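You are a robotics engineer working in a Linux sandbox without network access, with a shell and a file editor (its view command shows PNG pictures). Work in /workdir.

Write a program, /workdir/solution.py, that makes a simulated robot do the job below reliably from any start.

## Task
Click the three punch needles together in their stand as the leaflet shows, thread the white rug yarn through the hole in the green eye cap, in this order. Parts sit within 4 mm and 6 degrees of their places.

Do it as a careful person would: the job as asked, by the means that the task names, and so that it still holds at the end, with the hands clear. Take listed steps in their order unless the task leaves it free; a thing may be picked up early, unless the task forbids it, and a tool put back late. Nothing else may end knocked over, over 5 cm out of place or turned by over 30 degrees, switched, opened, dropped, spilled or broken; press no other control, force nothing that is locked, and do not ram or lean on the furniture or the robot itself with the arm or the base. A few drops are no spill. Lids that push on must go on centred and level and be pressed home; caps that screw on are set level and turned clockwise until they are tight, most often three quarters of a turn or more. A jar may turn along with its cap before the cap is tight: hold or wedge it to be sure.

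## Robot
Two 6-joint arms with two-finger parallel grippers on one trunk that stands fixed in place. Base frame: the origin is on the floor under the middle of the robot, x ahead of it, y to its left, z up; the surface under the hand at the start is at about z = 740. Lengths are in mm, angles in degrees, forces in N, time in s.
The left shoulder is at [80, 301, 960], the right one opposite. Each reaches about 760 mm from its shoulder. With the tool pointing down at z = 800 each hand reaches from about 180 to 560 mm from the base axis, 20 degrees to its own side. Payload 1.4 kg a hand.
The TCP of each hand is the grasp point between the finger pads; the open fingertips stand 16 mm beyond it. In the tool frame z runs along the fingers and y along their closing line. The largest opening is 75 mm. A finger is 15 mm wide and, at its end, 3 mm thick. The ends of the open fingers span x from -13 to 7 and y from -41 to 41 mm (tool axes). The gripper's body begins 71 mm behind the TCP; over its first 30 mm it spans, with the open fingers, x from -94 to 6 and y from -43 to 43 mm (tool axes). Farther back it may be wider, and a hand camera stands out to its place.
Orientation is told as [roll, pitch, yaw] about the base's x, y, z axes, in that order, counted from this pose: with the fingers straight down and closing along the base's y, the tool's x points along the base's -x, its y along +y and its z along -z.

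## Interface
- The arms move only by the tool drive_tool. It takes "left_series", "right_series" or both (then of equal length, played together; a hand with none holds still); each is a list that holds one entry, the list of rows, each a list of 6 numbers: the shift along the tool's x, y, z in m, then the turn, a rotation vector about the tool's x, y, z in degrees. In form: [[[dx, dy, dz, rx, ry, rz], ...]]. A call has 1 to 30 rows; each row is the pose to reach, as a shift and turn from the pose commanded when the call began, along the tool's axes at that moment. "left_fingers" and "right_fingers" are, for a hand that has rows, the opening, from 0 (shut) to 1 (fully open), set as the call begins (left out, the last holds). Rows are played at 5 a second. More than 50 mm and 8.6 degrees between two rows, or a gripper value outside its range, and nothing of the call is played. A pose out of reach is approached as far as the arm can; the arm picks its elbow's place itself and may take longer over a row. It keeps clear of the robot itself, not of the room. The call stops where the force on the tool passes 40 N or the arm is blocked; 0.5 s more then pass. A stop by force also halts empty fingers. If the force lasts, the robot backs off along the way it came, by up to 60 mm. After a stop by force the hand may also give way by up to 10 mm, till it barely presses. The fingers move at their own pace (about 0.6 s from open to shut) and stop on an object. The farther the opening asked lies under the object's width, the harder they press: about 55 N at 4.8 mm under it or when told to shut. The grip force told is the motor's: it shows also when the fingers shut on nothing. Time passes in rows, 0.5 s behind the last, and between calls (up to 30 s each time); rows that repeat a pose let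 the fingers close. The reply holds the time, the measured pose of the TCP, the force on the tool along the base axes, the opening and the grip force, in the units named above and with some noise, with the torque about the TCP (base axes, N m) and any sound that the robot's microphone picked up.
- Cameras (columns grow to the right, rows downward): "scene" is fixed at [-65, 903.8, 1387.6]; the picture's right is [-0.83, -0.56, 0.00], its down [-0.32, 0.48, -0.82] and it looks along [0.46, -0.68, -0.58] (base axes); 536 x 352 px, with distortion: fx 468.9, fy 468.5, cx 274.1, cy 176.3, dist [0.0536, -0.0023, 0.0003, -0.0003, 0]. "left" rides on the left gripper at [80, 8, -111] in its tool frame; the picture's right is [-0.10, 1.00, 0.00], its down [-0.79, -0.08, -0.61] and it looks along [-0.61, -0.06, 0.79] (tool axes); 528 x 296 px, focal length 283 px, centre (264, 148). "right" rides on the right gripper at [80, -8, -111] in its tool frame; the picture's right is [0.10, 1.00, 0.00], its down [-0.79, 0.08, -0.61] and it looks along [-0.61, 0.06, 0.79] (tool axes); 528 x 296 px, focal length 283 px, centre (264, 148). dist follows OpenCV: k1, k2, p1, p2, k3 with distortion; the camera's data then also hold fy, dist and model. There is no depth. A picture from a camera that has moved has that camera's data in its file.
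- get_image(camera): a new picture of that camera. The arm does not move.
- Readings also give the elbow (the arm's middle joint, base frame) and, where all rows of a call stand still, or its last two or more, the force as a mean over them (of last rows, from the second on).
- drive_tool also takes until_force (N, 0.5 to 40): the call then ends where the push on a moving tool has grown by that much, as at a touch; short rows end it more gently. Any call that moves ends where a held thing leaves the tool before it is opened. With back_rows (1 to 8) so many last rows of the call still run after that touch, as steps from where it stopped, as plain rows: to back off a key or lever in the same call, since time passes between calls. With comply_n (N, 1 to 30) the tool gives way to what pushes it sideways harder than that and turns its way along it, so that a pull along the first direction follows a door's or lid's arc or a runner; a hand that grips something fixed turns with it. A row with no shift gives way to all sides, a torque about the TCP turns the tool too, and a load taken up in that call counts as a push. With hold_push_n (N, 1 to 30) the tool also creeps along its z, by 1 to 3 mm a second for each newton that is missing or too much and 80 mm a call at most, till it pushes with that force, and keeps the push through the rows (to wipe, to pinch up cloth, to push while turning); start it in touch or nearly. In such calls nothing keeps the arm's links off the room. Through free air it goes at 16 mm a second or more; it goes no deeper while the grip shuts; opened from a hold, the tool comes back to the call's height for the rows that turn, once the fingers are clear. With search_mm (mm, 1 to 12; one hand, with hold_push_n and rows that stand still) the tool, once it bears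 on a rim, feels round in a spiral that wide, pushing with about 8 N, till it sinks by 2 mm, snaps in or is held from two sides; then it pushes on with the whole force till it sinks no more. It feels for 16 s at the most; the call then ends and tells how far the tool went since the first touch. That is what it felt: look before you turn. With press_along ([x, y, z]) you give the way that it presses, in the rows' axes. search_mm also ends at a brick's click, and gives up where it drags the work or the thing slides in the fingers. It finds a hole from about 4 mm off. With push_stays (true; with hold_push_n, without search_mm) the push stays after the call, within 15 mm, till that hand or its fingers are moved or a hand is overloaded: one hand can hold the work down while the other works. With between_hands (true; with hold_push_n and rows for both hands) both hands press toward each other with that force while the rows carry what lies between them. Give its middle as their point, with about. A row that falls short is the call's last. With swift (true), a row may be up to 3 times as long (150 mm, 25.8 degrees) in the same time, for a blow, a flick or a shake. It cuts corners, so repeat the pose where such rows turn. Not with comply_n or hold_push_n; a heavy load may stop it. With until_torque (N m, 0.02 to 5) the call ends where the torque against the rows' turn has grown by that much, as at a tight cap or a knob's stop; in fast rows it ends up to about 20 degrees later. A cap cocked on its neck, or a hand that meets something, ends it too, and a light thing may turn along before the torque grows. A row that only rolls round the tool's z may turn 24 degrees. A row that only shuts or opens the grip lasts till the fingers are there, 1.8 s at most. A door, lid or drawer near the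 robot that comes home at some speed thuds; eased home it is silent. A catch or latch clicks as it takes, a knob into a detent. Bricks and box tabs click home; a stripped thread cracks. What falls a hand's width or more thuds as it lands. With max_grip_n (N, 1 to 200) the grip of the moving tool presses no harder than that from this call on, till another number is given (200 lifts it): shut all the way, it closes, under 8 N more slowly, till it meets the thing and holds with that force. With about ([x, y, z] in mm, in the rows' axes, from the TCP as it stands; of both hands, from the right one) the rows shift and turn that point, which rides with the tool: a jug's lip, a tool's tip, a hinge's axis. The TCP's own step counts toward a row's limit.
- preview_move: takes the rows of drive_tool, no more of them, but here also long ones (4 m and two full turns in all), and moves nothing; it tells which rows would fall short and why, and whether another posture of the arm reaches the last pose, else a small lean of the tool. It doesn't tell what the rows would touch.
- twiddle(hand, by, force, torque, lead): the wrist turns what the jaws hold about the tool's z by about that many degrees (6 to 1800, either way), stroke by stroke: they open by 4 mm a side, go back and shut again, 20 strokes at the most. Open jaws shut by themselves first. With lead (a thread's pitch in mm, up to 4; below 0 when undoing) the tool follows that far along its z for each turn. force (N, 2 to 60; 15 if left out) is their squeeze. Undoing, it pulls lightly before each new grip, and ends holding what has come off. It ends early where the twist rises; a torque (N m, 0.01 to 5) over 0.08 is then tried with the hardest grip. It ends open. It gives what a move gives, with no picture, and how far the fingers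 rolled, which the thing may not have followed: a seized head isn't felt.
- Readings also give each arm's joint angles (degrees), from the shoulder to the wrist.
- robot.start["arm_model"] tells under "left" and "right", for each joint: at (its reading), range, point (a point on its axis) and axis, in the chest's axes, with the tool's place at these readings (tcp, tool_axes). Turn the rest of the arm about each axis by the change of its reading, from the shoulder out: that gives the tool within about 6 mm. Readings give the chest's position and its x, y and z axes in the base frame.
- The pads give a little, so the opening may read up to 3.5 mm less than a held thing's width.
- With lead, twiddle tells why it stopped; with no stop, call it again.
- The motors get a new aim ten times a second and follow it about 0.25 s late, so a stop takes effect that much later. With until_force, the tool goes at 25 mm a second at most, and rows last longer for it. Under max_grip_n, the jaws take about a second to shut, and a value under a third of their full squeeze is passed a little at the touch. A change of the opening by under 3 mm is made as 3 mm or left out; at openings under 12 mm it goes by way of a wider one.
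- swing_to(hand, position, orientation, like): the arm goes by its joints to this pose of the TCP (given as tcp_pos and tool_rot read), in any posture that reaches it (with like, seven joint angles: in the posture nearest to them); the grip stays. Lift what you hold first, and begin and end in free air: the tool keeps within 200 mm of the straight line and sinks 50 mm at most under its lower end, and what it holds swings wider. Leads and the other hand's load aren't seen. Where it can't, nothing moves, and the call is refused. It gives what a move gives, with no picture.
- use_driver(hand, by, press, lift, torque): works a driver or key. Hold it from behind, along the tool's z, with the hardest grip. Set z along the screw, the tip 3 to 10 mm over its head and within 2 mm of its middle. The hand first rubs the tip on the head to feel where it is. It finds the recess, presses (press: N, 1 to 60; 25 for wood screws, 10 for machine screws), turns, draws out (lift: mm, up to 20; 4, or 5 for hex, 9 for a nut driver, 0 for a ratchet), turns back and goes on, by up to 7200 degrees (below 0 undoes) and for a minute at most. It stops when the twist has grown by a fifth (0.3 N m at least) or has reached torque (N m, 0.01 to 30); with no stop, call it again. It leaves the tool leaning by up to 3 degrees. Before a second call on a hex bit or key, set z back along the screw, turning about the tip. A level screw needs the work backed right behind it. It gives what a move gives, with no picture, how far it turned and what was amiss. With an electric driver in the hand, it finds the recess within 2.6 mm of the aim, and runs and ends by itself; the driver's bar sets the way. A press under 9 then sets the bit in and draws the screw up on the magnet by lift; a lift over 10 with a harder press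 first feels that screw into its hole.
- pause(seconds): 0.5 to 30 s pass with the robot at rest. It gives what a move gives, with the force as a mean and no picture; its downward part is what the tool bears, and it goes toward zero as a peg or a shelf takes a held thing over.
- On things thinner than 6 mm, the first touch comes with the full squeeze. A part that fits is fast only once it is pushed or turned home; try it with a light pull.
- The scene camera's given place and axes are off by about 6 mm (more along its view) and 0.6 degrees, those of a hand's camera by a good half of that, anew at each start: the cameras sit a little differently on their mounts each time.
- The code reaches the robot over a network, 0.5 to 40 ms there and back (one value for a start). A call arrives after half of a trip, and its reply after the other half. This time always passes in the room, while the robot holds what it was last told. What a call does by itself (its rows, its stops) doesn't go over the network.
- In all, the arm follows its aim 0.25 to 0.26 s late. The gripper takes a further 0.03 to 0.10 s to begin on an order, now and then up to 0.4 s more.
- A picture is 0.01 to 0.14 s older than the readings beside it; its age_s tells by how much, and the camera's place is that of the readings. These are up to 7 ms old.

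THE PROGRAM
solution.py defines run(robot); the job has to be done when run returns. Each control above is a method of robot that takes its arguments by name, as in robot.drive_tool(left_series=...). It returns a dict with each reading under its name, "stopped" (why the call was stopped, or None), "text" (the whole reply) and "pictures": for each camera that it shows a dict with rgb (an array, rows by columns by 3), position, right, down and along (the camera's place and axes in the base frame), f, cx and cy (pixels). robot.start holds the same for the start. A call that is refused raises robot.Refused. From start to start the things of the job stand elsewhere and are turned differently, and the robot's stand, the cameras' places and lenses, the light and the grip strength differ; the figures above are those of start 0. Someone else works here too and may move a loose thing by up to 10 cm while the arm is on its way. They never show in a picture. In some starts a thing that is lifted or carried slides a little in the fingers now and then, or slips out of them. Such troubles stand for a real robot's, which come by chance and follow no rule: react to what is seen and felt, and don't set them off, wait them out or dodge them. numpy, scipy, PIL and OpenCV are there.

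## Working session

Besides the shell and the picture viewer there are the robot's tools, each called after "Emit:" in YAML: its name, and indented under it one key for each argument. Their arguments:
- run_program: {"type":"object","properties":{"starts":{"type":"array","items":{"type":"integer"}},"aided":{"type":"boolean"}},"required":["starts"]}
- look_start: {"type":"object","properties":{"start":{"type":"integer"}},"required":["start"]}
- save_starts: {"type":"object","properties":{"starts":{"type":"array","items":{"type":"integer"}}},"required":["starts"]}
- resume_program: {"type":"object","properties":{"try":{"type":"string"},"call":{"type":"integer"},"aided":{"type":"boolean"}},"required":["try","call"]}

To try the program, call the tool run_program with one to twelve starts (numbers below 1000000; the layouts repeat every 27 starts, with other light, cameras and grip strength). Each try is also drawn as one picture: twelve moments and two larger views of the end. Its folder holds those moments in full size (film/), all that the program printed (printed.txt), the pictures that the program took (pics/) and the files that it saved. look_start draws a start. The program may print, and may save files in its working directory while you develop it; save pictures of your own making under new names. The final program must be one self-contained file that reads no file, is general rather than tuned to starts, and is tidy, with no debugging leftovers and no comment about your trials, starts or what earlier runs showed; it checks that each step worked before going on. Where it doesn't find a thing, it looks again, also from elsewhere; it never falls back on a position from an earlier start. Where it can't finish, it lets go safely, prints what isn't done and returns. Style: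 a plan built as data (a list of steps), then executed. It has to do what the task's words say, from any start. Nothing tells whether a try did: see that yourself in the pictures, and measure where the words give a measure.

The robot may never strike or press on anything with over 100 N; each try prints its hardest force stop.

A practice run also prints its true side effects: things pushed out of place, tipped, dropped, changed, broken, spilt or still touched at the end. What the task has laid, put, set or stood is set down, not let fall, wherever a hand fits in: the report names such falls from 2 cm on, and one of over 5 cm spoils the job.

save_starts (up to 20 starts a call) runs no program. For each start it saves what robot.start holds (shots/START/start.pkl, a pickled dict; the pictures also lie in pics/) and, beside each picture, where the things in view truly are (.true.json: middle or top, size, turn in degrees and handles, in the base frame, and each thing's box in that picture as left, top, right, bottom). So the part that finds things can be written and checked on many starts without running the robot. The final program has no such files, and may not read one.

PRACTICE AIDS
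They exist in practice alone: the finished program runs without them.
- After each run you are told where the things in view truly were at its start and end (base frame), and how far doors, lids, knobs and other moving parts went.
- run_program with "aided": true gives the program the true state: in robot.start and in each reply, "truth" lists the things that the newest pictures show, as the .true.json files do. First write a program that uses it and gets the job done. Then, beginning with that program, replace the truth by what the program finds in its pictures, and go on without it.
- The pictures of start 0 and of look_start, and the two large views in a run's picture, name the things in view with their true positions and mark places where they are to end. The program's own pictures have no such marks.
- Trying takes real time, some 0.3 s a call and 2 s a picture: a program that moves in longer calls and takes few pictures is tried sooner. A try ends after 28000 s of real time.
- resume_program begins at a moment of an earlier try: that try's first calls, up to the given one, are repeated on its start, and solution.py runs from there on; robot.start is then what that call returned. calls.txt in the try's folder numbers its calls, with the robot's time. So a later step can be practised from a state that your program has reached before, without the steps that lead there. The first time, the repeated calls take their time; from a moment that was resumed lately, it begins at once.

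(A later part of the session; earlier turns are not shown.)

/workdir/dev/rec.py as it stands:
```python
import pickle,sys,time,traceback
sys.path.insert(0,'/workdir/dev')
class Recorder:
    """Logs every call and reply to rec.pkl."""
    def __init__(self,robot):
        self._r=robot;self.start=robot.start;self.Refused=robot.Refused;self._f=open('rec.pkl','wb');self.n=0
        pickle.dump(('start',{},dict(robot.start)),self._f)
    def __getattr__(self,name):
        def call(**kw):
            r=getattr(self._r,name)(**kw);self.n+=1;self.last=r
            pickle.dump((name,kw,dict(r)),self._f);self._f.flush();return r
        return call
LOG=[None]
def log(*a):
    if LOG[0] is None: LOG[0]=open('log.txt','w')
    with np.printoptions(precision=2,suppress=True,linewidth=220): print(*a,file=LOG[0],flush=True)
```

View /workdir/v/m.png

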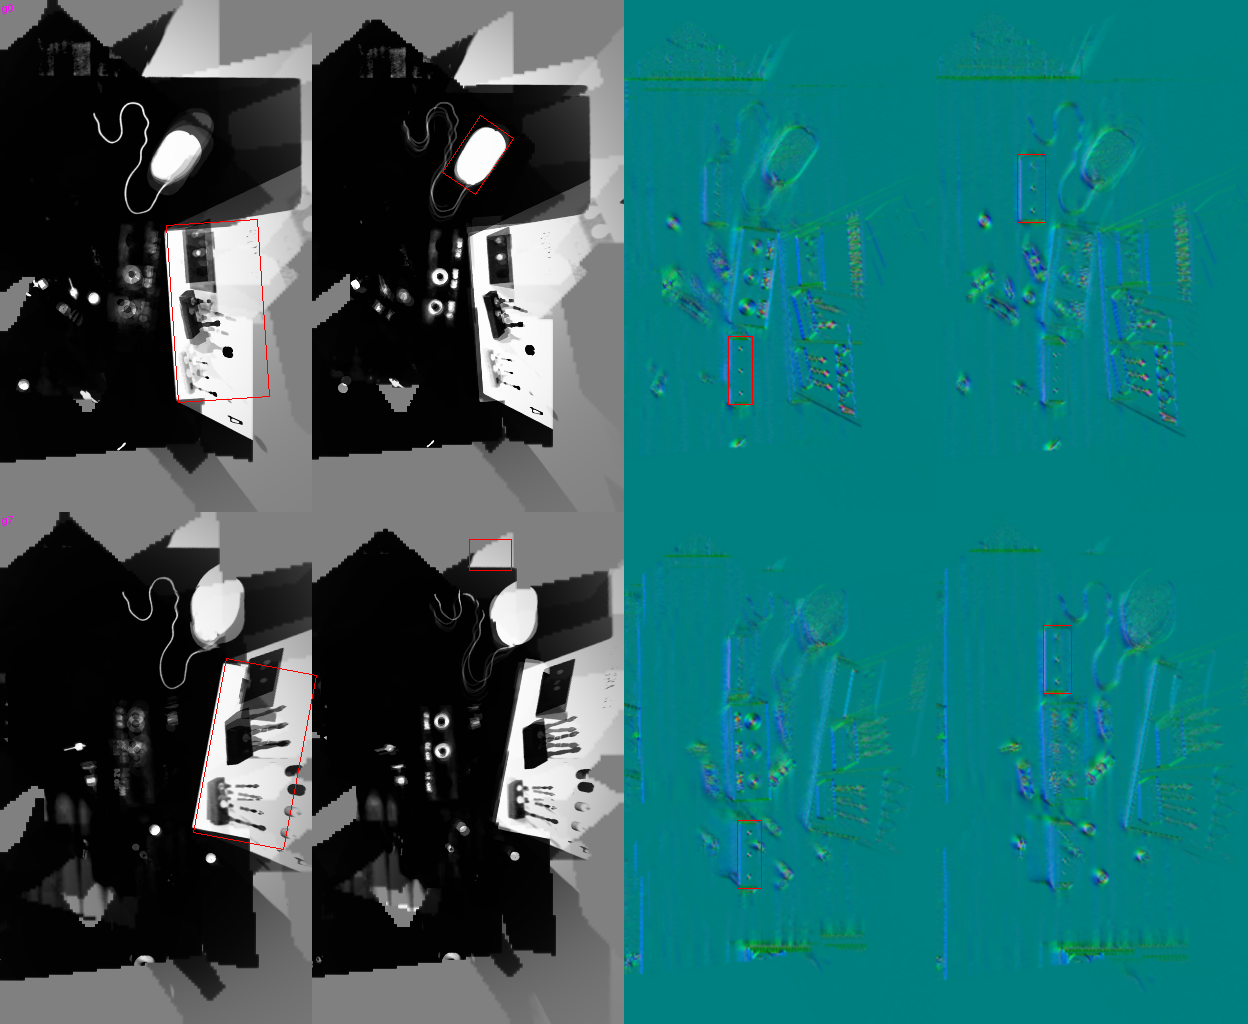

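```bash
cd /workdir && wc -l src/*.py dev/*.py && cat build.py
```

```text
    13 src/p0_head.py
   207 src/p1_geom.py
   107 src/p2_room.py
   299 src/p3_sight.py
    72 src/p4_things.py
   113 src/p5_belief.py
   133 src/p6_arm.py
   175 src/p7_cell.py
   154 src/p8_a_furniture.py
   221 src/p8_survey.py
    20 dev/band.py
    38 dev/cal1.py
    56 dev/cal2.py
    23 dev/cal3.py
    58 dev/cal4.py
    21 dev/cal5.py
    41 dev/cal6.py
    50 dev/cal7.py
    56 dev/calib.py
    20 dev/fine.py
    28 dev/load.py
    26 dev/push.py
    16 dev/rec.py
    18 dev/stiff.py
    14 dev/stiff2.py
     5 dev/survey.py
    15 dev/t_find.py
    24 dev/t_furn.py
  2023 total
import glob,sys,re
def source(upto=None):
    return '\n\n'.join(open(f).read().rstrip('\n')+'\n' for f in sorted(glob.glob('/workdir/src/p*.py')))
if __name__=='__main__':
    src=source()
    open('/workdir/N.py','w').write(src)
    if len(sys.argv)>1 and sys.argv[1]=='final': open('/workdir/solution.py','w').write(src)
    elif len(sys.argv)>1: open('/workdir/solution.py','w').write(src+'\n\n'+open('/workdir/dev/rec.py').read()+'\n\n'+'\n\n'.join(open(f).read() for f in sys.argv[1:]))
```

```bash
cd /workdir && cat src/p0_head.py src/p1_geom.py src/p2_room.py
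```

```text
"""Click three punch needles together in their stand and thread the green one."""

import itertools
import math
from dataclasses import dataclass, field

import cv2
import numpy as np
from scipy import ndimage
from scipy.linalg import block_diag
from scipy.sparse.csgraph import dijkstra
from scipy.spatial import ConvexHull
from scipy.spatial.transform import Rotation
# ---------------------------------------------------------------- geometry

TABLE = 740.0
UP = np.array([0.0, 0.0, 1.0])
HANDS = ("left", "right")
SIDE = {"left": 1, "right": -1}
OTHER = {"left": "right", "right": "left"}
TOOL_DOWN = np.diag([-1.0, 1.0, -1.0])
JOINT_LOW = np.array([-148.0, -88, 2, -88, 2, -118])
JOINT_HIGH = np.array([173.0, 118, 175, 88, 178, 118])
UPPER_ARM, FOREARM, WRIST_DROP = 264.0, np.array([245.0, 0, 60]), 74.0
WRIST_TO_TCP = np.array([44.0, 0, 166.3])


def unit(v):
    v = np.asarray(v, float)
    return v / np.maximum(np.linalg.norm(v, axis=-1, keepdims=True), 1e-12)


def norm(v):
    return np.linalg.norm(v, axis=-1)


def wrap(angle, period=360.0):
    return (angle + period / 2) % period - period / 2


def about(axis, degrees):
    """Rotation matrices about the base's x (0), y (1) or z (2)."""
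    a = np.radians(np.asarray(degrees, float))
    i, j = (axis + 1) % 3, (axis + 2) % 3
    R = np.zeros(a.shape + (3, 3))
    R[..., axis, axis] = 1
    R[..., i, i] = R[..., j, j] = np.cos(a)
    R[..., j, i] = np.sin(a)
    R[..., i, j] = -np.sin(a)
    return R


def turn(rotvec):
    """Rotation matrices of rotation vectors in degrees."""
    v = np.radians(rotvec)
    angle = norm(v)[..., None, None] + 1e-12
    K = np.cross(np.eye(3), v[..., None, :]) / angle
    return np.eye(3) + np.sin(angle) * K + (1 - np.cos(angle)) * (K @ K)


def turn_of(R):
    flat = Rotation.from_matrix(R.reshape(-1, 3, 3)).as_rotvec()
    return np.degrees(flat).reshape(R.shape[:-1])


def turn_onto(a, b):
    """The shortest rotation that takes direction a to direction b."""
    a, b = unit(a), unit(b)
    axis = np.cross(a, b)
    return turn(unit(axis) * math.degrees(math.atan2(norm(axis), a @ b)))


def angle_between(a, b):
    return np.degrees(np.arccos(np.clip(np.sum(unit(a) * unit(b), -1), -1, 1)))


def heading(degrees):
    a = np.radians(degrees)
    return np.stack([np.cos(a), np.sin(a), np.zeros_like(a)], -1)


def bearing(v):
    return np.degrees(np.arctan2(v[..., 1], v[..., 0]))


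def frame_along(axis):
    """Rotations whose z is the given axis and whose x is level."""
    z = unit(axis)
    x = unit(np.cross(UP, z + [0, -1e-9, 0]))
    return np.stack([x, np.cross(z, x), z], -1)


def pose(R, p):
    R, p = np.asarray(R, float), np.asarray(p, float)
    T = np.zeros(np.broadcast_shapes(R.shape[:-2], p.shape[:-1]) + (4, 4))
    T[..., :3, :3], T[..., :3, 3], T[..., 3, 3] = R, p, 1
    return T


def rot(T):
    return T[..., :3, :3]


def pos(T):
    return T[..., :3, 3]


def spin(R, v):
    return (R @ np.asarray(v, float)[..., None])[..., 0]


def inverse(T):
    Rt = np.swapaxes(rot(T), -1, -2)
    return pose(Rt, -spin(Rt, pos(T)))


def carry(T, points):
    """Points (n, 3) or a point (3,) taken through one pose or a stack of them."""
    points = np.asarray(points, float)
    if points.ndim == 1:
        return spin(rot(T), points) + pos(T)
    return points @ np.swapaxes(rot(T), -1, -2) + pos(T)[..., None, :]


def shifted(T, v):
    return pose(rot(T), pos(T) + v)


def nudge(v):
    """The pose of a six-vector: shift in mm, rotation vector in degrees."""
    v = np.asarray(v, float)
    return pose(turn(v[..., 3:]), v[..., :3])


def offset_of(reference, T):
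    """The six-vector that nudges reference into T."""
    D = inverse(reference) @ T
    return np.concatenate([pos(D), turn_of(rot(D))], -1)


def at(x=0.0, y=0.0, z=0.0):
    return pose(np.eye(3), [x, y, z])


def blend(A, B, fractions):
    """Poses on the straight way from A to B."""
    f = np.asarray(fractions, float)[:, None]
    return pose(rot(A) @ turn(f * turn_of(rot(A).T @ rot(B))), pos(A) + f * (pos(B) - pos(A)))


def told_rotation(roll_pitch_yaw):
    return Rotation.from_euler("xyz", roll_pitch_yaw, degrees=True).as_matrix() @ TOOL_DOWN


def arm_base(hand):
    return np.array([60.0, 300.0 * SIDE[hand], 960.0])


def arm_chain(hand, q):
    """Shoulder, elbow, wrist pitch joint, wrist centre, wrist frame and tool pose."""
    q, s = np.asarray(q, float), SIDE[hand]
    plane = about(2, -s * q[..., 0])
    shoulder = arm_base(hand) + spin(plane, [20.0, 0, 0])
    elbow = shoulder + spin(plane @ about(1, q[..., 1]), UPPER_ARM * UP)
    pitch = elbow + spin(plane @ about(1, q[..., 1] + q[..., 2] - 90), FOREARM)
    link = plane @ about(1, q[..., 1] + q[..., 2] + q[..., 3] - 180)
    wrist = pitch - spin(link, WRIST_DROP * UP)
    R = link @ about(0, s * (q[..., 4] - 90)) @ about(2, s * q[..., 5]) @ TOOL_DOWN
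    return shoulder, elbow, pitch, wrist, link, pose(R, wrist + spin(R, WRIST_TO_TCP))


def forward(hand, q):
    return arm_chain(hand, q)[-1]


def jacobian(hand, q):
    """Tool shift (m) and turn (rad) in base axes for each radian of each joint."""
    T, moved = forward(hand, q), forward(hand, q + 0.01 * np.eye(6))
    change = np.hstack([(pos(moved) - pos(T)) / 1000, np.radians(turn_of(rot(moved) @ rot(T).T))])
    return change.T / np.radians(0.01)


def weight_torques(hand, q):
    """The torque of the arm's own weight on each joint, N m."""
    shoulder, elbow, pitch, wrist, link, tool = arm_chain(hand, q)
    masses = [(1.47, (shoulder + elbow) / 2), (0.98, (elbow + pitch) / 2),
              (0.47, (pitch + wrist) / 2 + 20 * link[..., :, 0]), (0.4, wrist), (0.7, carry(tool, [-40, 0, -100]))]
    axes = [link[..., :, 1]] * 3 + [SIDE[hand] * link[..., :, 0], -SIDE[hand] * tool[..., :3, 2]]
    torques = [np.zeros(np.shape(q)[:-1])]
    for j, (axis, origin) in enumerate(zip(axes, (shoulder, elbow, pitch, wrist, wrist))):
        lever = sum(mass * (place - origin) for mass, place in masses[j:])
        torques.append(9.81e-3 * (axis[..., 1] * lever[..., 0] - axis[..., 0] * lever[..., 1]))
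    return np.stack(torques, -1)


def solve_joints(hand, T):
    """Joint angles for tool poses, elbow up; NaN where the pose is out of reach."""
    s = SIDE[hand]
    w = pos(T) - spin(rot(T), WRIST_TO_TCP) - arm_base(hand)
    azimuth = bearing(w)
    M = about(2, -azimuth) @ rot(T) @ TOOL_DOWN
    pitch = np.arctan2(M[..., 0, 2], M[..., 2, 2])
    pitch = np.where(pitch > 2.2, pitch - 2 * np.pi, pitch)
    side = np.degrees(-np.arcsin(np.clip(M[..., 1, 2], -1, 1)))
    roll = np.degrees(np.arctan2(M[..., 1, 0], M[..., 1, 1]))
    out = np.hypot(w[..., 0], w[..., 1]) - 20 + WRIST_DROP * np.sin(pitch)
    high = w[..., 2] + WRIST_DROP * np.cos(pitch)
    fore = norm(FOREARM)
    c = (out**2 + high**2 - UPPER_ARM**2 - fore**2) / (2 * UPPER_ARM * fore)
    bend = np.arccos(np.where(np.abs(c) <= 1, c, np.nan))
    q2 = np.degrees(np.arctan2(out, high) - np.arctan2(fore * np.sin(bend), UPPER_ARM + fore * np.cos(bend)))
    q3 = np.degrees(bend + math.atan2(FOREARM[2], FOREARM[0]))
    return np.stack([-s * azimuth, q2, q3, np.degrees(pitch) + 180 - q2 - q3, 90 + s * side, s * roll], -1)


def joint_room(q):
    """Degrees left to the nearest joint limit or to a stretched or folded wrist or elbow."""
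    low = np.maximum(JOINT_LOW, [-110, -60, 26, -88, 8, -118])
    high = np.minimum(JOINT_HIGH, [110, 118, 170, 88, 172, 118])
    return np.nan_to_num(np.minimum(q - low, high - q).min(-1), nan=-99.0)
# ---------------------------------------------------------------- clearance

@dataclass
class Box:
    place: np.ndarray
    size: np.ndarray

    def distance(self, points):
        d = np.abs((points - pos(self.place)) @ rot(self.place)) - np.asarray(self.size) / 2
        return norm(np.maximum(d, 0)) + np.minimum(d.max(-1), 0)

    def bounds(self):
        return pos(self.place), norm(np.asarray(self.size)) / 2


@dataclass
class Rod:
    start: np.ndarray
    end: np.ndarray
    radius: float

    def distance(self, points):
        along = self.end - self.start
        t = np.clip((points - self.start) @ along / max(along @ along, 1e-9), 0, 1)
        return norm(points - self.start - t[..., None] * along) - self.radius

    def bounds(self):
        return (self.start + self.end) / 2, norm(self.end - self.start) / 2 + self.radius


@dataclass
class Lathe:
    """A stack of cylinders (low, high, radius) about the z of its place."""
    place: np.ndarray
    stages: np.ndarray

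    def distance(self, points):
        local = (points - pos(self.place)) @ rot(self.place)
        low, high, radius = self.stages.T
        out = np.hypot(local[..., :1], local[..., 1:2]) - radius
        along = np.maximum(low - local[..., 2:], local[..., 2:] - high)
        return (np.hypot(np.maximum(out, 0), np.maximum(along, 0)) + np.minimum(np.maximum(out, along), 0)).min(-1)

    def bounds(self):
        return pos(self.place), math.hypot(np.abs(self.stages[:, :2]).max(), self.stages[:, 2].max())


FINGER_SECTIONS = (  # z, least and greatest x, thickness
    (15.2, -8.3, 5.8, 2.6), (9, -12.5, 6.3, 3.4), (1, -18, 6.8, 4.4), (-7, -23, 7.3, 5.4), (-15, -28, 7.6, 6.5),
    (-26, -36, 7.6, 11.3), (-40, -46, 7.6, 17.3), (-52, -66, 7.6, 22), (-62, -94, 7.6, 23))


def gripper_balls(hand, gap):
    """Balls (x, y, z, radius) that outline the gripper in its tool frame."""
    balls = []
    for z, back, front, thick in FINGER_SECTIONS:
        for x in np.linspace(back, front, 2 + int((front - back) / (10 if z > -20 else 20))):
            balls += [(x, s * (gap / 2 + y), z, 0) for s in (-1, 1) for y in (0, thick)]
    for x, y in itertools.product((-82, -57, -31, -6), (-31, -10, 10, 31)):
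        balls += [(x, y, -74, 13), (x, y, -88, 13)]
    balls += [(-44, 0, z, 31) for z in (-115, -145, -175)]
    balls += [(x, 8 * SIDE[hand], -115, 7) for x in (0, 20, 40, 60)]
    balls += [(88, 8 * SIDE[hand], -121, 22)]
    return np.array(balls, float)


def link_balls(hand, q):
    """Centres and radii of balls that outline the arm's links, from the wrist to the shoulder."""
    shoulder, elbow, pitch, wrist, link, _ = arm_chain(hand, q)
    centres = [wrist + spin(link, [x, 0, 0]) for x in (45.0, 75.0)] + [wrist, (wrist + pitch) / 2, pitch]
    centres += [pitch + f * (elbow - pitch) for f in (0.2, 0.4, 0.6, 0.8, 1)]
    centres += [shoulder + f * (elbow - shoulder) for f in (0.75, 0.5)]
    return np.stack(centres, -2), np.array([42.0, 42, 38, 38, 46, 42, 42, 44, 50, 60, 45, 45])


def arm_shapes(hand, q, tool, gap):
    """An arm as an obstacle to the other one."""
    shoulder, elbow, pitch, wrist, link, _ = arm_chain(hand, q)
    camera = carry(tool, [88, 8 * SIDE[hand], -121])
    return [Rod(shoulder, elbow, 55), Rod(elbow, pitch, 56), Rod(pitch, wrist, 46),
            Rod(wrist, wrist + spin(link, [70.0, 0, 0]), 46), Rod(wrist, carry(tool, [-44, 0, -120]), 33),
            Rod(carry(tool, [-20, 0, -115]), camera, 8), Rod(camera, camera, 22)] + finger_boxes(tool, gap)


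def finger_boxes(tool, gap):
    boxes = [Box(tool @ at(-44, 0, -80), np.array([100, max(86, gap + 46), 38]))]
    for (z0, *_), (z1, back, front, thick) in zip(FINGER_SECTIONS, FINGER_SECTIONS[1:]):
        size = np.array([front - back, gap + 2 * thick, z0 - z1])
        boxes.append(Box(tool @ at((back + front) / 2, 0, (z0 + z1) / 2), size))
    return boxes


TRUNK = [Box(at(-10, 0, 885), np.array([290.0, 880, 70])),
         Rod(np.array([-30.0, 0, 900]), np.array([-30.0, 0, 1800]), 45)]


def clearance(points, radii, obstacles, reach=60.0):
    """Least distance of each set of balls to the obstacles, up to reach."""
    flat = points.reshape(-1, 3)
    room, sizes = np.full(len(flat), float(reach)), np.resize(radii, len(flat))
    squares = np.sum(flat**2, -1)
    for shape in obstacles:
        centre, size = shape.bounds()
        near = squares - 2 * flat @ centre + centre @ centre < (size + reach + sizes) ** 2
        if near.any():
            room[near] = np.minimum(room[near], shape.distance(flat[near]) - sizes[near])
    return room.reshape(points.shape[:-1]).min(-1)
```

```bash
cd /workdir && cat src/p3_sight.py src/p4_things.py
```

```text
# ---------------------------------------------------------------- pictures and outlines

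COLOURS = ("red", "blue", "green")
TINT_MIX = {"red": (1, -1.75, 0.75), "green": (-0.7, 1, -0.3), "blue": (-0.74, -0.26, 1),
            "grey": (-1, 0, 1), "black": (-1, -0.3, 0.5)}
TINT_LEVEL = {"red": 0.30, "green": 0.16, "blue": 0.22}
EDGE_NOISE, EDGE_SHIFT, EDGE_SWELL = 0.45, 0.12, 0.35


def tint(rgb, colour):
    """How far a pixel departs from wood toward a colour; linear in the pixel."""
    return rgb @ np.array(TINT_MIX[colour], np.float32)


def lookup(image, pixels):
    """Values of an image at fractional pixels."""
    flat = np.asarray(pixels, np.float32).reshape(-1, 2)
    padded = np.zeros((-(-len(flat) // 256) * 256, 2), np.float32)
    padded[:len(flat)] = flat
    values = cv2.remap(image, padded.reshape(-1, 256, 2), None, cv2.INTER_LINEAR, borderMode=cv2.BORDER_REPLICATE)
    return values.reshape((len(padded),) + image.shape[2:])[:len(flat)].reshape(np.shape(pixels)[:-1] + image.shape[2:])


class Picture:
    """One camera picture with its lens; camera axes are right, down, along."""

    def __init__(self, data, camera):
        self.camera = camera
        self.rgb = np.asarray(data["rgb"], np.float32)
        self.f = np.array([data["f"], data.get("fy", data["f"])], float)
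        self.centre = np.array([data["cx"], data["cy"]], float) - 0.5
        if "dist" in data:
            K = np.array([[self.f[0], 0, self.centre[0]], [0, self.f[1], self.centre[1]], [0, 0, 1]])
            self.rgb = cv2.undistort(self.rgb, K, np.array(data["dist"], float))
        u, _, vt = np.linalg.svd(np.column_stack([data["right"], data["down"], data["along"]]))
        self.told = pose(u @ vt, data["position"])
        self.place = self.told
        self.size = np.array(self.rgb.shape[1::-1])
        self.postures, self.gap, self.screens, self.maps = {}, 0.0, [], {}
        self.found, self.missed = {}, []

    def pixel(self, points):
        """Pixels of points in the camera's frame."""
        return points[..., :2] / np.maximum(points[..., 2:], 1.0) * self.f + self.centre

    def local(self, points):
        return (points - pos(self.place)) @ rot(self.place)

    def project(self, points):
        return self.pixel(self.local(points))

    def ray(self, pixels):
        """Unit directions in the base frame."""
        xy = (np.asarray(pixels, float) - self.centre) / self.f
        return unit(np.concatenate([xy, np.ones_like(xy[..., :1])], -1)) @ rot(self.place).T

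    def on_level(self, pixels, height):
        d, eye = self.ray(pixels), pos(self.place)
        return eye + d * ((height - eye[2]) / np.minimum(d[..., 2], -1e-3))[..., None]

    def shows(self, points, margin=2.0):
        """Which points are in the picture and not behind the camera's own gripper."""
        points = self.local(points)
        uv = self.pixel(points)
        seen = (points[..., 2] > 20) & (uv > margin).all(-1) & (uv < self.size - 1 - margin).all(-1)
        for planes in self.screens:
            seen &= ~behind(planes, points)
        return seen

    def likeness(self, colour):
        """For each pixel, from 0 to 1, how much it looks like a colour."""
        if colour not in self.maps:
            rgb = cv2.GaussianBlur(self.rgb, (0, 0), 0.6)
            bright = rgb.max(-1) + 25
            share = tint(rgb, colour) / bright
            if colour == "grey":
                around = cv2.medianBlur(np.clip(-255 * share, 25, 255).astype(np.uint8), 21) / np.float32(255)
                value = 1.25 * (1 - (rgb.max(-1) - rgb.min(-1)) / bright / around)
            elif colour == "black":
                value = (150 - bright) / 50
            else:
                if colour == "red":
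                    share = np.minimum(share, 1.5 * (rgb[..., 0] - rgb[..., 2]) / bright)
                value = share / TINT_LEVEL[colour] / 2
            self.maps[colour] = np.clip(value, 0, 1).astype(np.float32)
        return self.maps[colour]

    def sample(self, colour, points):
        return lookup(self.likeness(colour), self.project(points))

    def blobs(self, colour):
        """Centre and area of each patch of a colour."""
        mask = cv2.morphologyEx((self.likeness(colour) > 0.5).astype(np.uint8), cv2.MORPH_CLOSE, np.ones((3, 3)))
        count, _, stats, centres = cv2.connectedComponentsWithStats(mask)
        return [(centres[i], stats[i, 4]) for i in range(1, count) if stats[i, 4] >= 8]


def behind(planes, points):
    """Whether the lines from the origin to the points pass through a convex body."""
    rate = points @ planes[:, :3].T
    limit = -planes[:, 3] / np.where(np.abs(rate) < 1e-9, 1e-9, rate)
    return np.where(rate < 0, limit, 0).max(-1) < np.minimum(np.where(rate >= 0, limit, 1).min(-1), 1)


def gripper_screens(mount, gap):
    """The fingers and their rail as convex bodies in the frame of their camera."""
    finger = np.array([(6.5, 0, 16), (-9, 0, 16), (6.5, 3.2, 16), (-9, 3.2, 16), (-43, 0, -35), (8, 0, -48),
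                       (8, 21.5, -48), (-50, 18, -42), (-94, 0, -63), (-94, 23, -63), (8, 0, -63), (8, 23, -63)])
    bodies = [(finger + [0, gap / 2 - 0.3, 0]) * [1, side, 1] for side in (-1, 1)]
    bodies.append(np.array(list(itertools.product((-94, 9), (-max(44, gap / 2 + 24), max(44, gap / 2 + 24)), (-57, -95)))))
    return [np.unique(ConvexHull(carry(inverse(mount), body)).equations.round(5), axis=0) for body in bodies]


def hidden_by(shapes, eye, points):
    """Which points have one of the shapes between them and the eye."""
    hidden = np.zeros(len(points), bool)
    if len(points):
        way = unit(eye - points)
        samples = points[:, None] + way[:, None] * np.geomspace(2, 220, 26)[:, None]
        for shape in shapes:
            centre, size = shape.bounds()
            along = np.maximum(np.sum((centre - points) * way, -1), 0)
            near = norm(points + along[:, None] * way - centre) < size
            if near.any():
                hidden[near] |= shape.distance(samples[near]).min(-1) < -0.4
    return hidden


@dataclass
class Drum:
    """A coloured cylinder about a thing's z: solid, a painted band, a bare rod, a flat disc or a hole in one."""
    colour: str
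    low: float
    high: float
    radius: float
    kind: str = "solid"
    at: tuple = (0.0, 0.0)

    def outline(self, eye):
        """Points and tangents of the colour's border seen from eye, and points inside it."""
        origin = np.array([*self.at, 0.0])
        eye = eye - origin
        facing = math.degrees(math.atan2(eye[1], eye[0]))
        half = math.degrees(math.acos(min(1.0, self.radius / max(math.hypot(eye[0], eye[1]), 1e-6))))
        angles = facing + np.arange(-174.0, 180, 12)
        front = np.abs(angles - facing) < half
        points, tangents = [np.zeros((0, 3))], [np.zeros((0, 3))]
        for z, sign in ((self.high, 1), (self.low, -1)):
            if self.kind in ("disc", "hole"):
                keep = np.full(len(angles), sign > 0)
            elif self.kind == "solid" and sign * (eye[2] - z) > 0:
                keep = ~front
            else:
                keep = front & (self.kind != "rod")
            points.append(heading(angles[keep]) * self.radius + z * UP)
            tangents.append(heading(angles[keep] + 90))
        if self.high - self.low > 2 and half > 15:
            heights = np.linspace(self.low, self.high, 2 + max(2, int((self.high - self.low) / 2.2)))[1:-1]
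            for side in (-half, half):
                points.append(heading(facing + side) * self.radius + heights[:, None] * UP)
                tangents.append(np.tile(UP, (len(heights), 1)))
        points, tangents = np.vstack(points), np.vstack(tangents)
        inside = np.where(tangents[:, 2:] > 0, points * UP, (self.low + self.high) / 2 * UP)
        if self.kind == "band":
            inside += 0.9 * points * [1, 1, 0] * (tangents[:, 2:] == 0)
        if self.kind == "hole":
            inside = 2 * points - inside
        return points + origin, tangents, inside + origin

    def patches(self):
        """Middles of small patches of the surface, and their normals times their areas."""
        ring = heading(np.arange(0, 360, 90 if self.kind == "rod" else 30))
        count = max(1, round((self.high - self.low) / 4))
        heights = self.low + (np.arange(count) + 0.5) * (self.high - self.low) / count
        points = [ring * self.radius * (0.3 if self.kind == "rod" else 1) + z * UP for z in heights]
        areas = [ring * 2 * np.pi * self.radius * (self.high - self.low) / count / len(ring)] * count
        for (z, sign), share in itertools.product(((self.high, 1), (self.low, -1)), (0.5, 0.87)):
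            if self.kind == "solid":
                points.append(ring * self.radius * share + z * UP)
                areas.append(np.tile(sign * UP * np.pi * self.radius**2 / 2 / len(ring), (len(ring), 1)))
        return np.vstack(points), np.vstack(areas)


@dataclass
class Seam:
    """A fixed piece of outline."""
    colour: str
    points: np.ndarray
    tangents: np.ndarray
    inside: np.ndarray

    def outline(self, eye):
        return self.points, self.tangents, self.inside


def finger_seam(gap):
    """The edges of the two fingers that their camera sees against the table, in the tool frame."""
    tip, heel, pad = (5.6, 0, 14.9), (-8.1, 0, 14.9), (-41.2, 0, -35)
    outer, kink, root = (5.6, 2.35, 14.9), (7.6, 6.1, -14.4), (7.4, 20.5, -48)
    lines = [(outer, kink, 6, (0, -1, 0)), (kink, root, 10, (0, -1, 0)), (tip, outer, 2, (0, 0, -1))]
    if gap > 30:
        lines += [(tip, heel, 3, (0, 1, -1)), (heel, pad, 12, (0, 1, 0))]
    rows = []
    for side, (a, b, count, inward) in itertools.product((-1, 1), lines):
        way = np.subtract(b, a)
        for point in a + np.linspace(0, 1, count + 2)[1:-1, None] * way + [0, gap / 2, 0]:
            rows.append(np.array([point, unit(way), point + inward]) * [1, side, 1])
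    return Seam("black", *np.swapaxes(rows, 0, 1))


def steepest_fall(profiles, steps, span):
    """Where each profile falls most steeply, to a fraction of a pixel, and by how much."""
    smooth = ndimage.gaussian_filter1d(profiles, 1.2, axis=1, mode="nearest")
    fall = -np.gradient(smooth, axis=1)
    score = np.where(np.abs(steps) <= span, fall * (1 - 0.3 * (steps / span) ** 2), -1e9)
    peak = score.argmax(1)
    rows = np.arange(len(peak))[:, None]
    near = np.clip(peak[:, None] + np.arange(-4, 5), 0, len(steps) - 1)
    weight = np.maximum(fall[rows, near] - 0.35 * fall[rows, peak[:, None]], 0) + 1e-9
    where = np.sum(weight * steps[near], 1) / weight.sum(1)
    return where, smooth[rows[:, 0], near[:, 0]] - smooth[rows[:, 0], near[:, -1]]


class Edges:
    """Where one picture shows the outline of a thing, looked for within span pixels of a guessed place."""

    def __init__(self, picture, place, pieces, span, shapes=()):
        self.picture = picture
        outlines = [piece.outline(carry(inverse(place), pos(picture.place))) for piece in pieces]
        points, tangents, inside = (np.vstack(part) for part in zip(*outlines))
        owner = np.repeat(np.arange(len(pieces)), [len(outline[0]) for outline in outlines])
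        beside = carry(place, points + 1.2 * unit(points - inside))
        seen = picture.shows(carry(place, points), 3) & picture.shows(beside, 1)
        seen[seen] = ~hidden_by(shapes, pos(picture.place), carry(place, points[seen]))
        points, tangents, inside, owner = points[seen], tangents[seen], inside[seen], owner[seen]
        uv = picture.project(carry(place, points))
        normals = unit(picture.project(carry(place, points + 0.1 * tangents)) - uv)[:, ::-1] * [1, -1]
        normals *= np.sign(np.sum(normals * (uv - picture.project(carry(place, inside))), -1))[:, None]
        steps = np.arange(-span - 3, span + 3.01, 0.5)
        where, good = np.zeros(len(uv)), np.zeros(len(uv), bool)
        for k in np.unique(owner):
            own, colour = owner == k, pieces[k].colour
            rgb = lookup(picture.rgb, uv[own, None] + steps[:, None] * normals[own, None])
            where[own], drop = steepest_fall(tint(rgb, colour), steps, span)
            within = uv[own, None] + (where[own, None, None] - [[0.7], [2]]) * normals[own, None]
            good[own] = ((drop > 4 + 0.07 * lookup(picture.rgb, within[:, 1]).max(-1))
                         & (lookup(picture.likeness(colour), within).max(-1) > 0.25))
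        self.looked = len(points)
        self.points, self.normals, self.owner = points[good], normals[good], np.eye(len(pieces))[owner[good]]
        self.offsets = (np.sum(uv * normals, -1) + where)[good]

    def misses(self, place):
        return np.sum(self.picture.project(carry(place, self.points)) * self.normals, -1) - self.offsets

    def hits(self, place):
        return int(np.sum(np.abs(self.misses(place)) < 1.1))

    def equations(self, place, scale):
        """Information and pull on a nudge of the thing; errors common to its edges are allowed for."""
        relative = inverse(self.picture.place) @ place
        X, miss = carry(relative, self.points), self.misses(place)
        slope = self.normals * self.picture.f / X[:, 2:]
        slope = np.column_stack([slope, -np.sum(slope * X[:, :2], -1) / X[:, 2]]) @ rot(relative)
        J = np.hstack([slope, np.radians(np.cross(self.points, slope)),
                       EDGE_SHIFT * self.normals, EDGE_SWELL * self.owner])
        weight = 1 / (1 + (miss / scale) ** 2) ** 2 / EDGE_NOISE**2
        H, g = J.T @ (J * weight[:, None]), -J.T @ (weight * miss)
        gain = H[:6, 6:] @ np.linalg.inv(H[6:, 6:] + np.eye(len(g) - 6))
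        return H[:6, :6] - gain @ H[6:, :6], g[:6] - gain @ g[6:]


def information(*spreads):
    return np.diag(1 / np.square(np.array(spreads, float)))


def fit_outline(trace, guess, prior, spans):
    """Refine a place; trace(place, span) gives a list of Edges and prior is the information on the guess."""
    place, traced = guess, []
    for span in spans:
        traced = trace(place, span)
        for scale in (span, max(span / 2, 1.2), max(span / 3, 1.2)):
            H, g = (sum(part) for part in zip(*(edges.equations(place, scale) for edges in traced)))
            place = place @ nudge(np.linalg.solve(H + prior, g - prior @ offset_of(guess, place)))
    return place, traced


class Sighting:
    """A thing's pose in a camera's frame as one picture tells it."""

    def __init__(self, edges, place):
        H, g = edges.equations(place, 1.2)
        values, vectors = np.linalg.eigh(H)
        values = np.sqrt(np.maximum(values, 1e-7))
        self.root, self.aim = (vectors * values).T, vectors.T @ g / values
        self.relative = inverse(edges.picture.place) @ place
        self.hits, self.looked = edges.hits(place), edges.looked

    def residuals(self, relative):
        return offset_of(self.relative, relative) @ self.root.T - self.aim
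# ---------------------------------------------------------------- the things of the job

STAND_SIZE = np.array([240.0, 90.0, 46.0])
STAND_TOP = TABLE + STAND_SIZE[2]
BLOCK_SIZE = np.array([160.0, 48.0, 40.0])
HOLES = {"red": (-75.0, 8.0), "blue": (0.0, 8.0), "green": (75.0, 8.0)}
NEEDLE = {"red": 27.0, "blue": 31.0, "green": 34.0}
KINDS = ("point", "handle", "cap")
EYE_CENTRE, EYE_RADIUS = 13.0, 5.5


@dataclass
class Thing:
    """A rigid thing: what the cameras look for and the room it takes; its z is up when assembled."""
    name: str
    kind: str
    colour: str
    drums: list
    stages: np.ndarray = None

    def shape(self, place):
        if self.stages is None:
            return Box(place @ at(z=-STAND_SIZE[2] / 2), STAND_SIZE)
        return Lathe(place, self.stages)

    def middles(self):
        return np.array([(*drum.at, (drum.low + drum.high) / 2) for drum in self.drums])

    def trace(self, picture, place, span, shapes=()):
        own = [] if self.stages is None else [Lathe(place, self.stages + [0.4, -0.4, -0.8])]
        return Edges(picture, place, self.drums, span, [*shapes, *own])

    def lowest(self, place):
        """The height of its lowest point."""
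        rise = place[..., 2, 2, None]
        low, high, radius = self.stages.T
        return place[..., 2, 3] + (np.minimum(low * rise, high * rise) - radius * np.sqrt(1.000001 - rise**2)).min(-1)


def make_part(kind, colour):
    if kind == "point":
        tip = -7 - NEEDLE[colour]
        drums = [Drum(colour, -6.8, 6.8, 7.6), Drum("grey", tip + 2, -8, 1.5, "rod"), Drum("grey", 8, 16, 3, "rod")]
        stages = [(tip, -7, 1.5), (-7, 7, 8), (7, 17, 3)]
    elif kind == "handle":
        drums = [Drum(colour, -6.5, 9.5, 9.8, "band"), Drum(colour, -36.5, -32.3, 14.4, "band")]
        stages = [(-45, -40, 7), (-40, -36.5, 11), (-36.5, -32.3, 14.4), (-32.3, -26, 11), (-26, -6.5, 8.6),
                  (-6.5, 9.5, 9.8), (9.5, 31, 8.4), (31, 38, 11.5), (38, 45, 5)]
    else:
        drums = [Drum(colour, -6.5, 6.5, 11.8)]
        stages = [(-6.5, 6.5, 12), (6.5, 19.5, 1.5)]
    return Thing(f"{colour} {kind}", kind, colour, drums, np.array(stages, float))


PARTS = {part.name: part for part in (make_part(kind, colour) for kind in KINDS for colour in COLOURS)}
STAND = Thing("stand", "stand", "", [Drum(colour, 0, 0, radius, kind, HOLES[colour]) for colour in COLOURS
                                     for radius, kind in ((18, "disc"), (9, "hole"))])
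THINGS = {"stand": STAND, **PARTS}


def part_balls(part, place):
    """Balls that cover a part."""
    balls = []
    for low, high, radius in part.stages:
        inset = min(radius, (high - low) / 2)
        for z in np.linspace(low + inset, high - inset, 1 + int((high - low) / 7)):
            if radius < 1.6 * inset:
                balls.append((0, 0, z, radius))
            else:
                balls += [(*heading(a)[:2] * (radius - inset), z, inset) for a in range(0, 360, 45)]
    balls = np.array(balls, float)
    return np.column_stack([carry(place, balls[:, :3]), balls[:, 3]])
```

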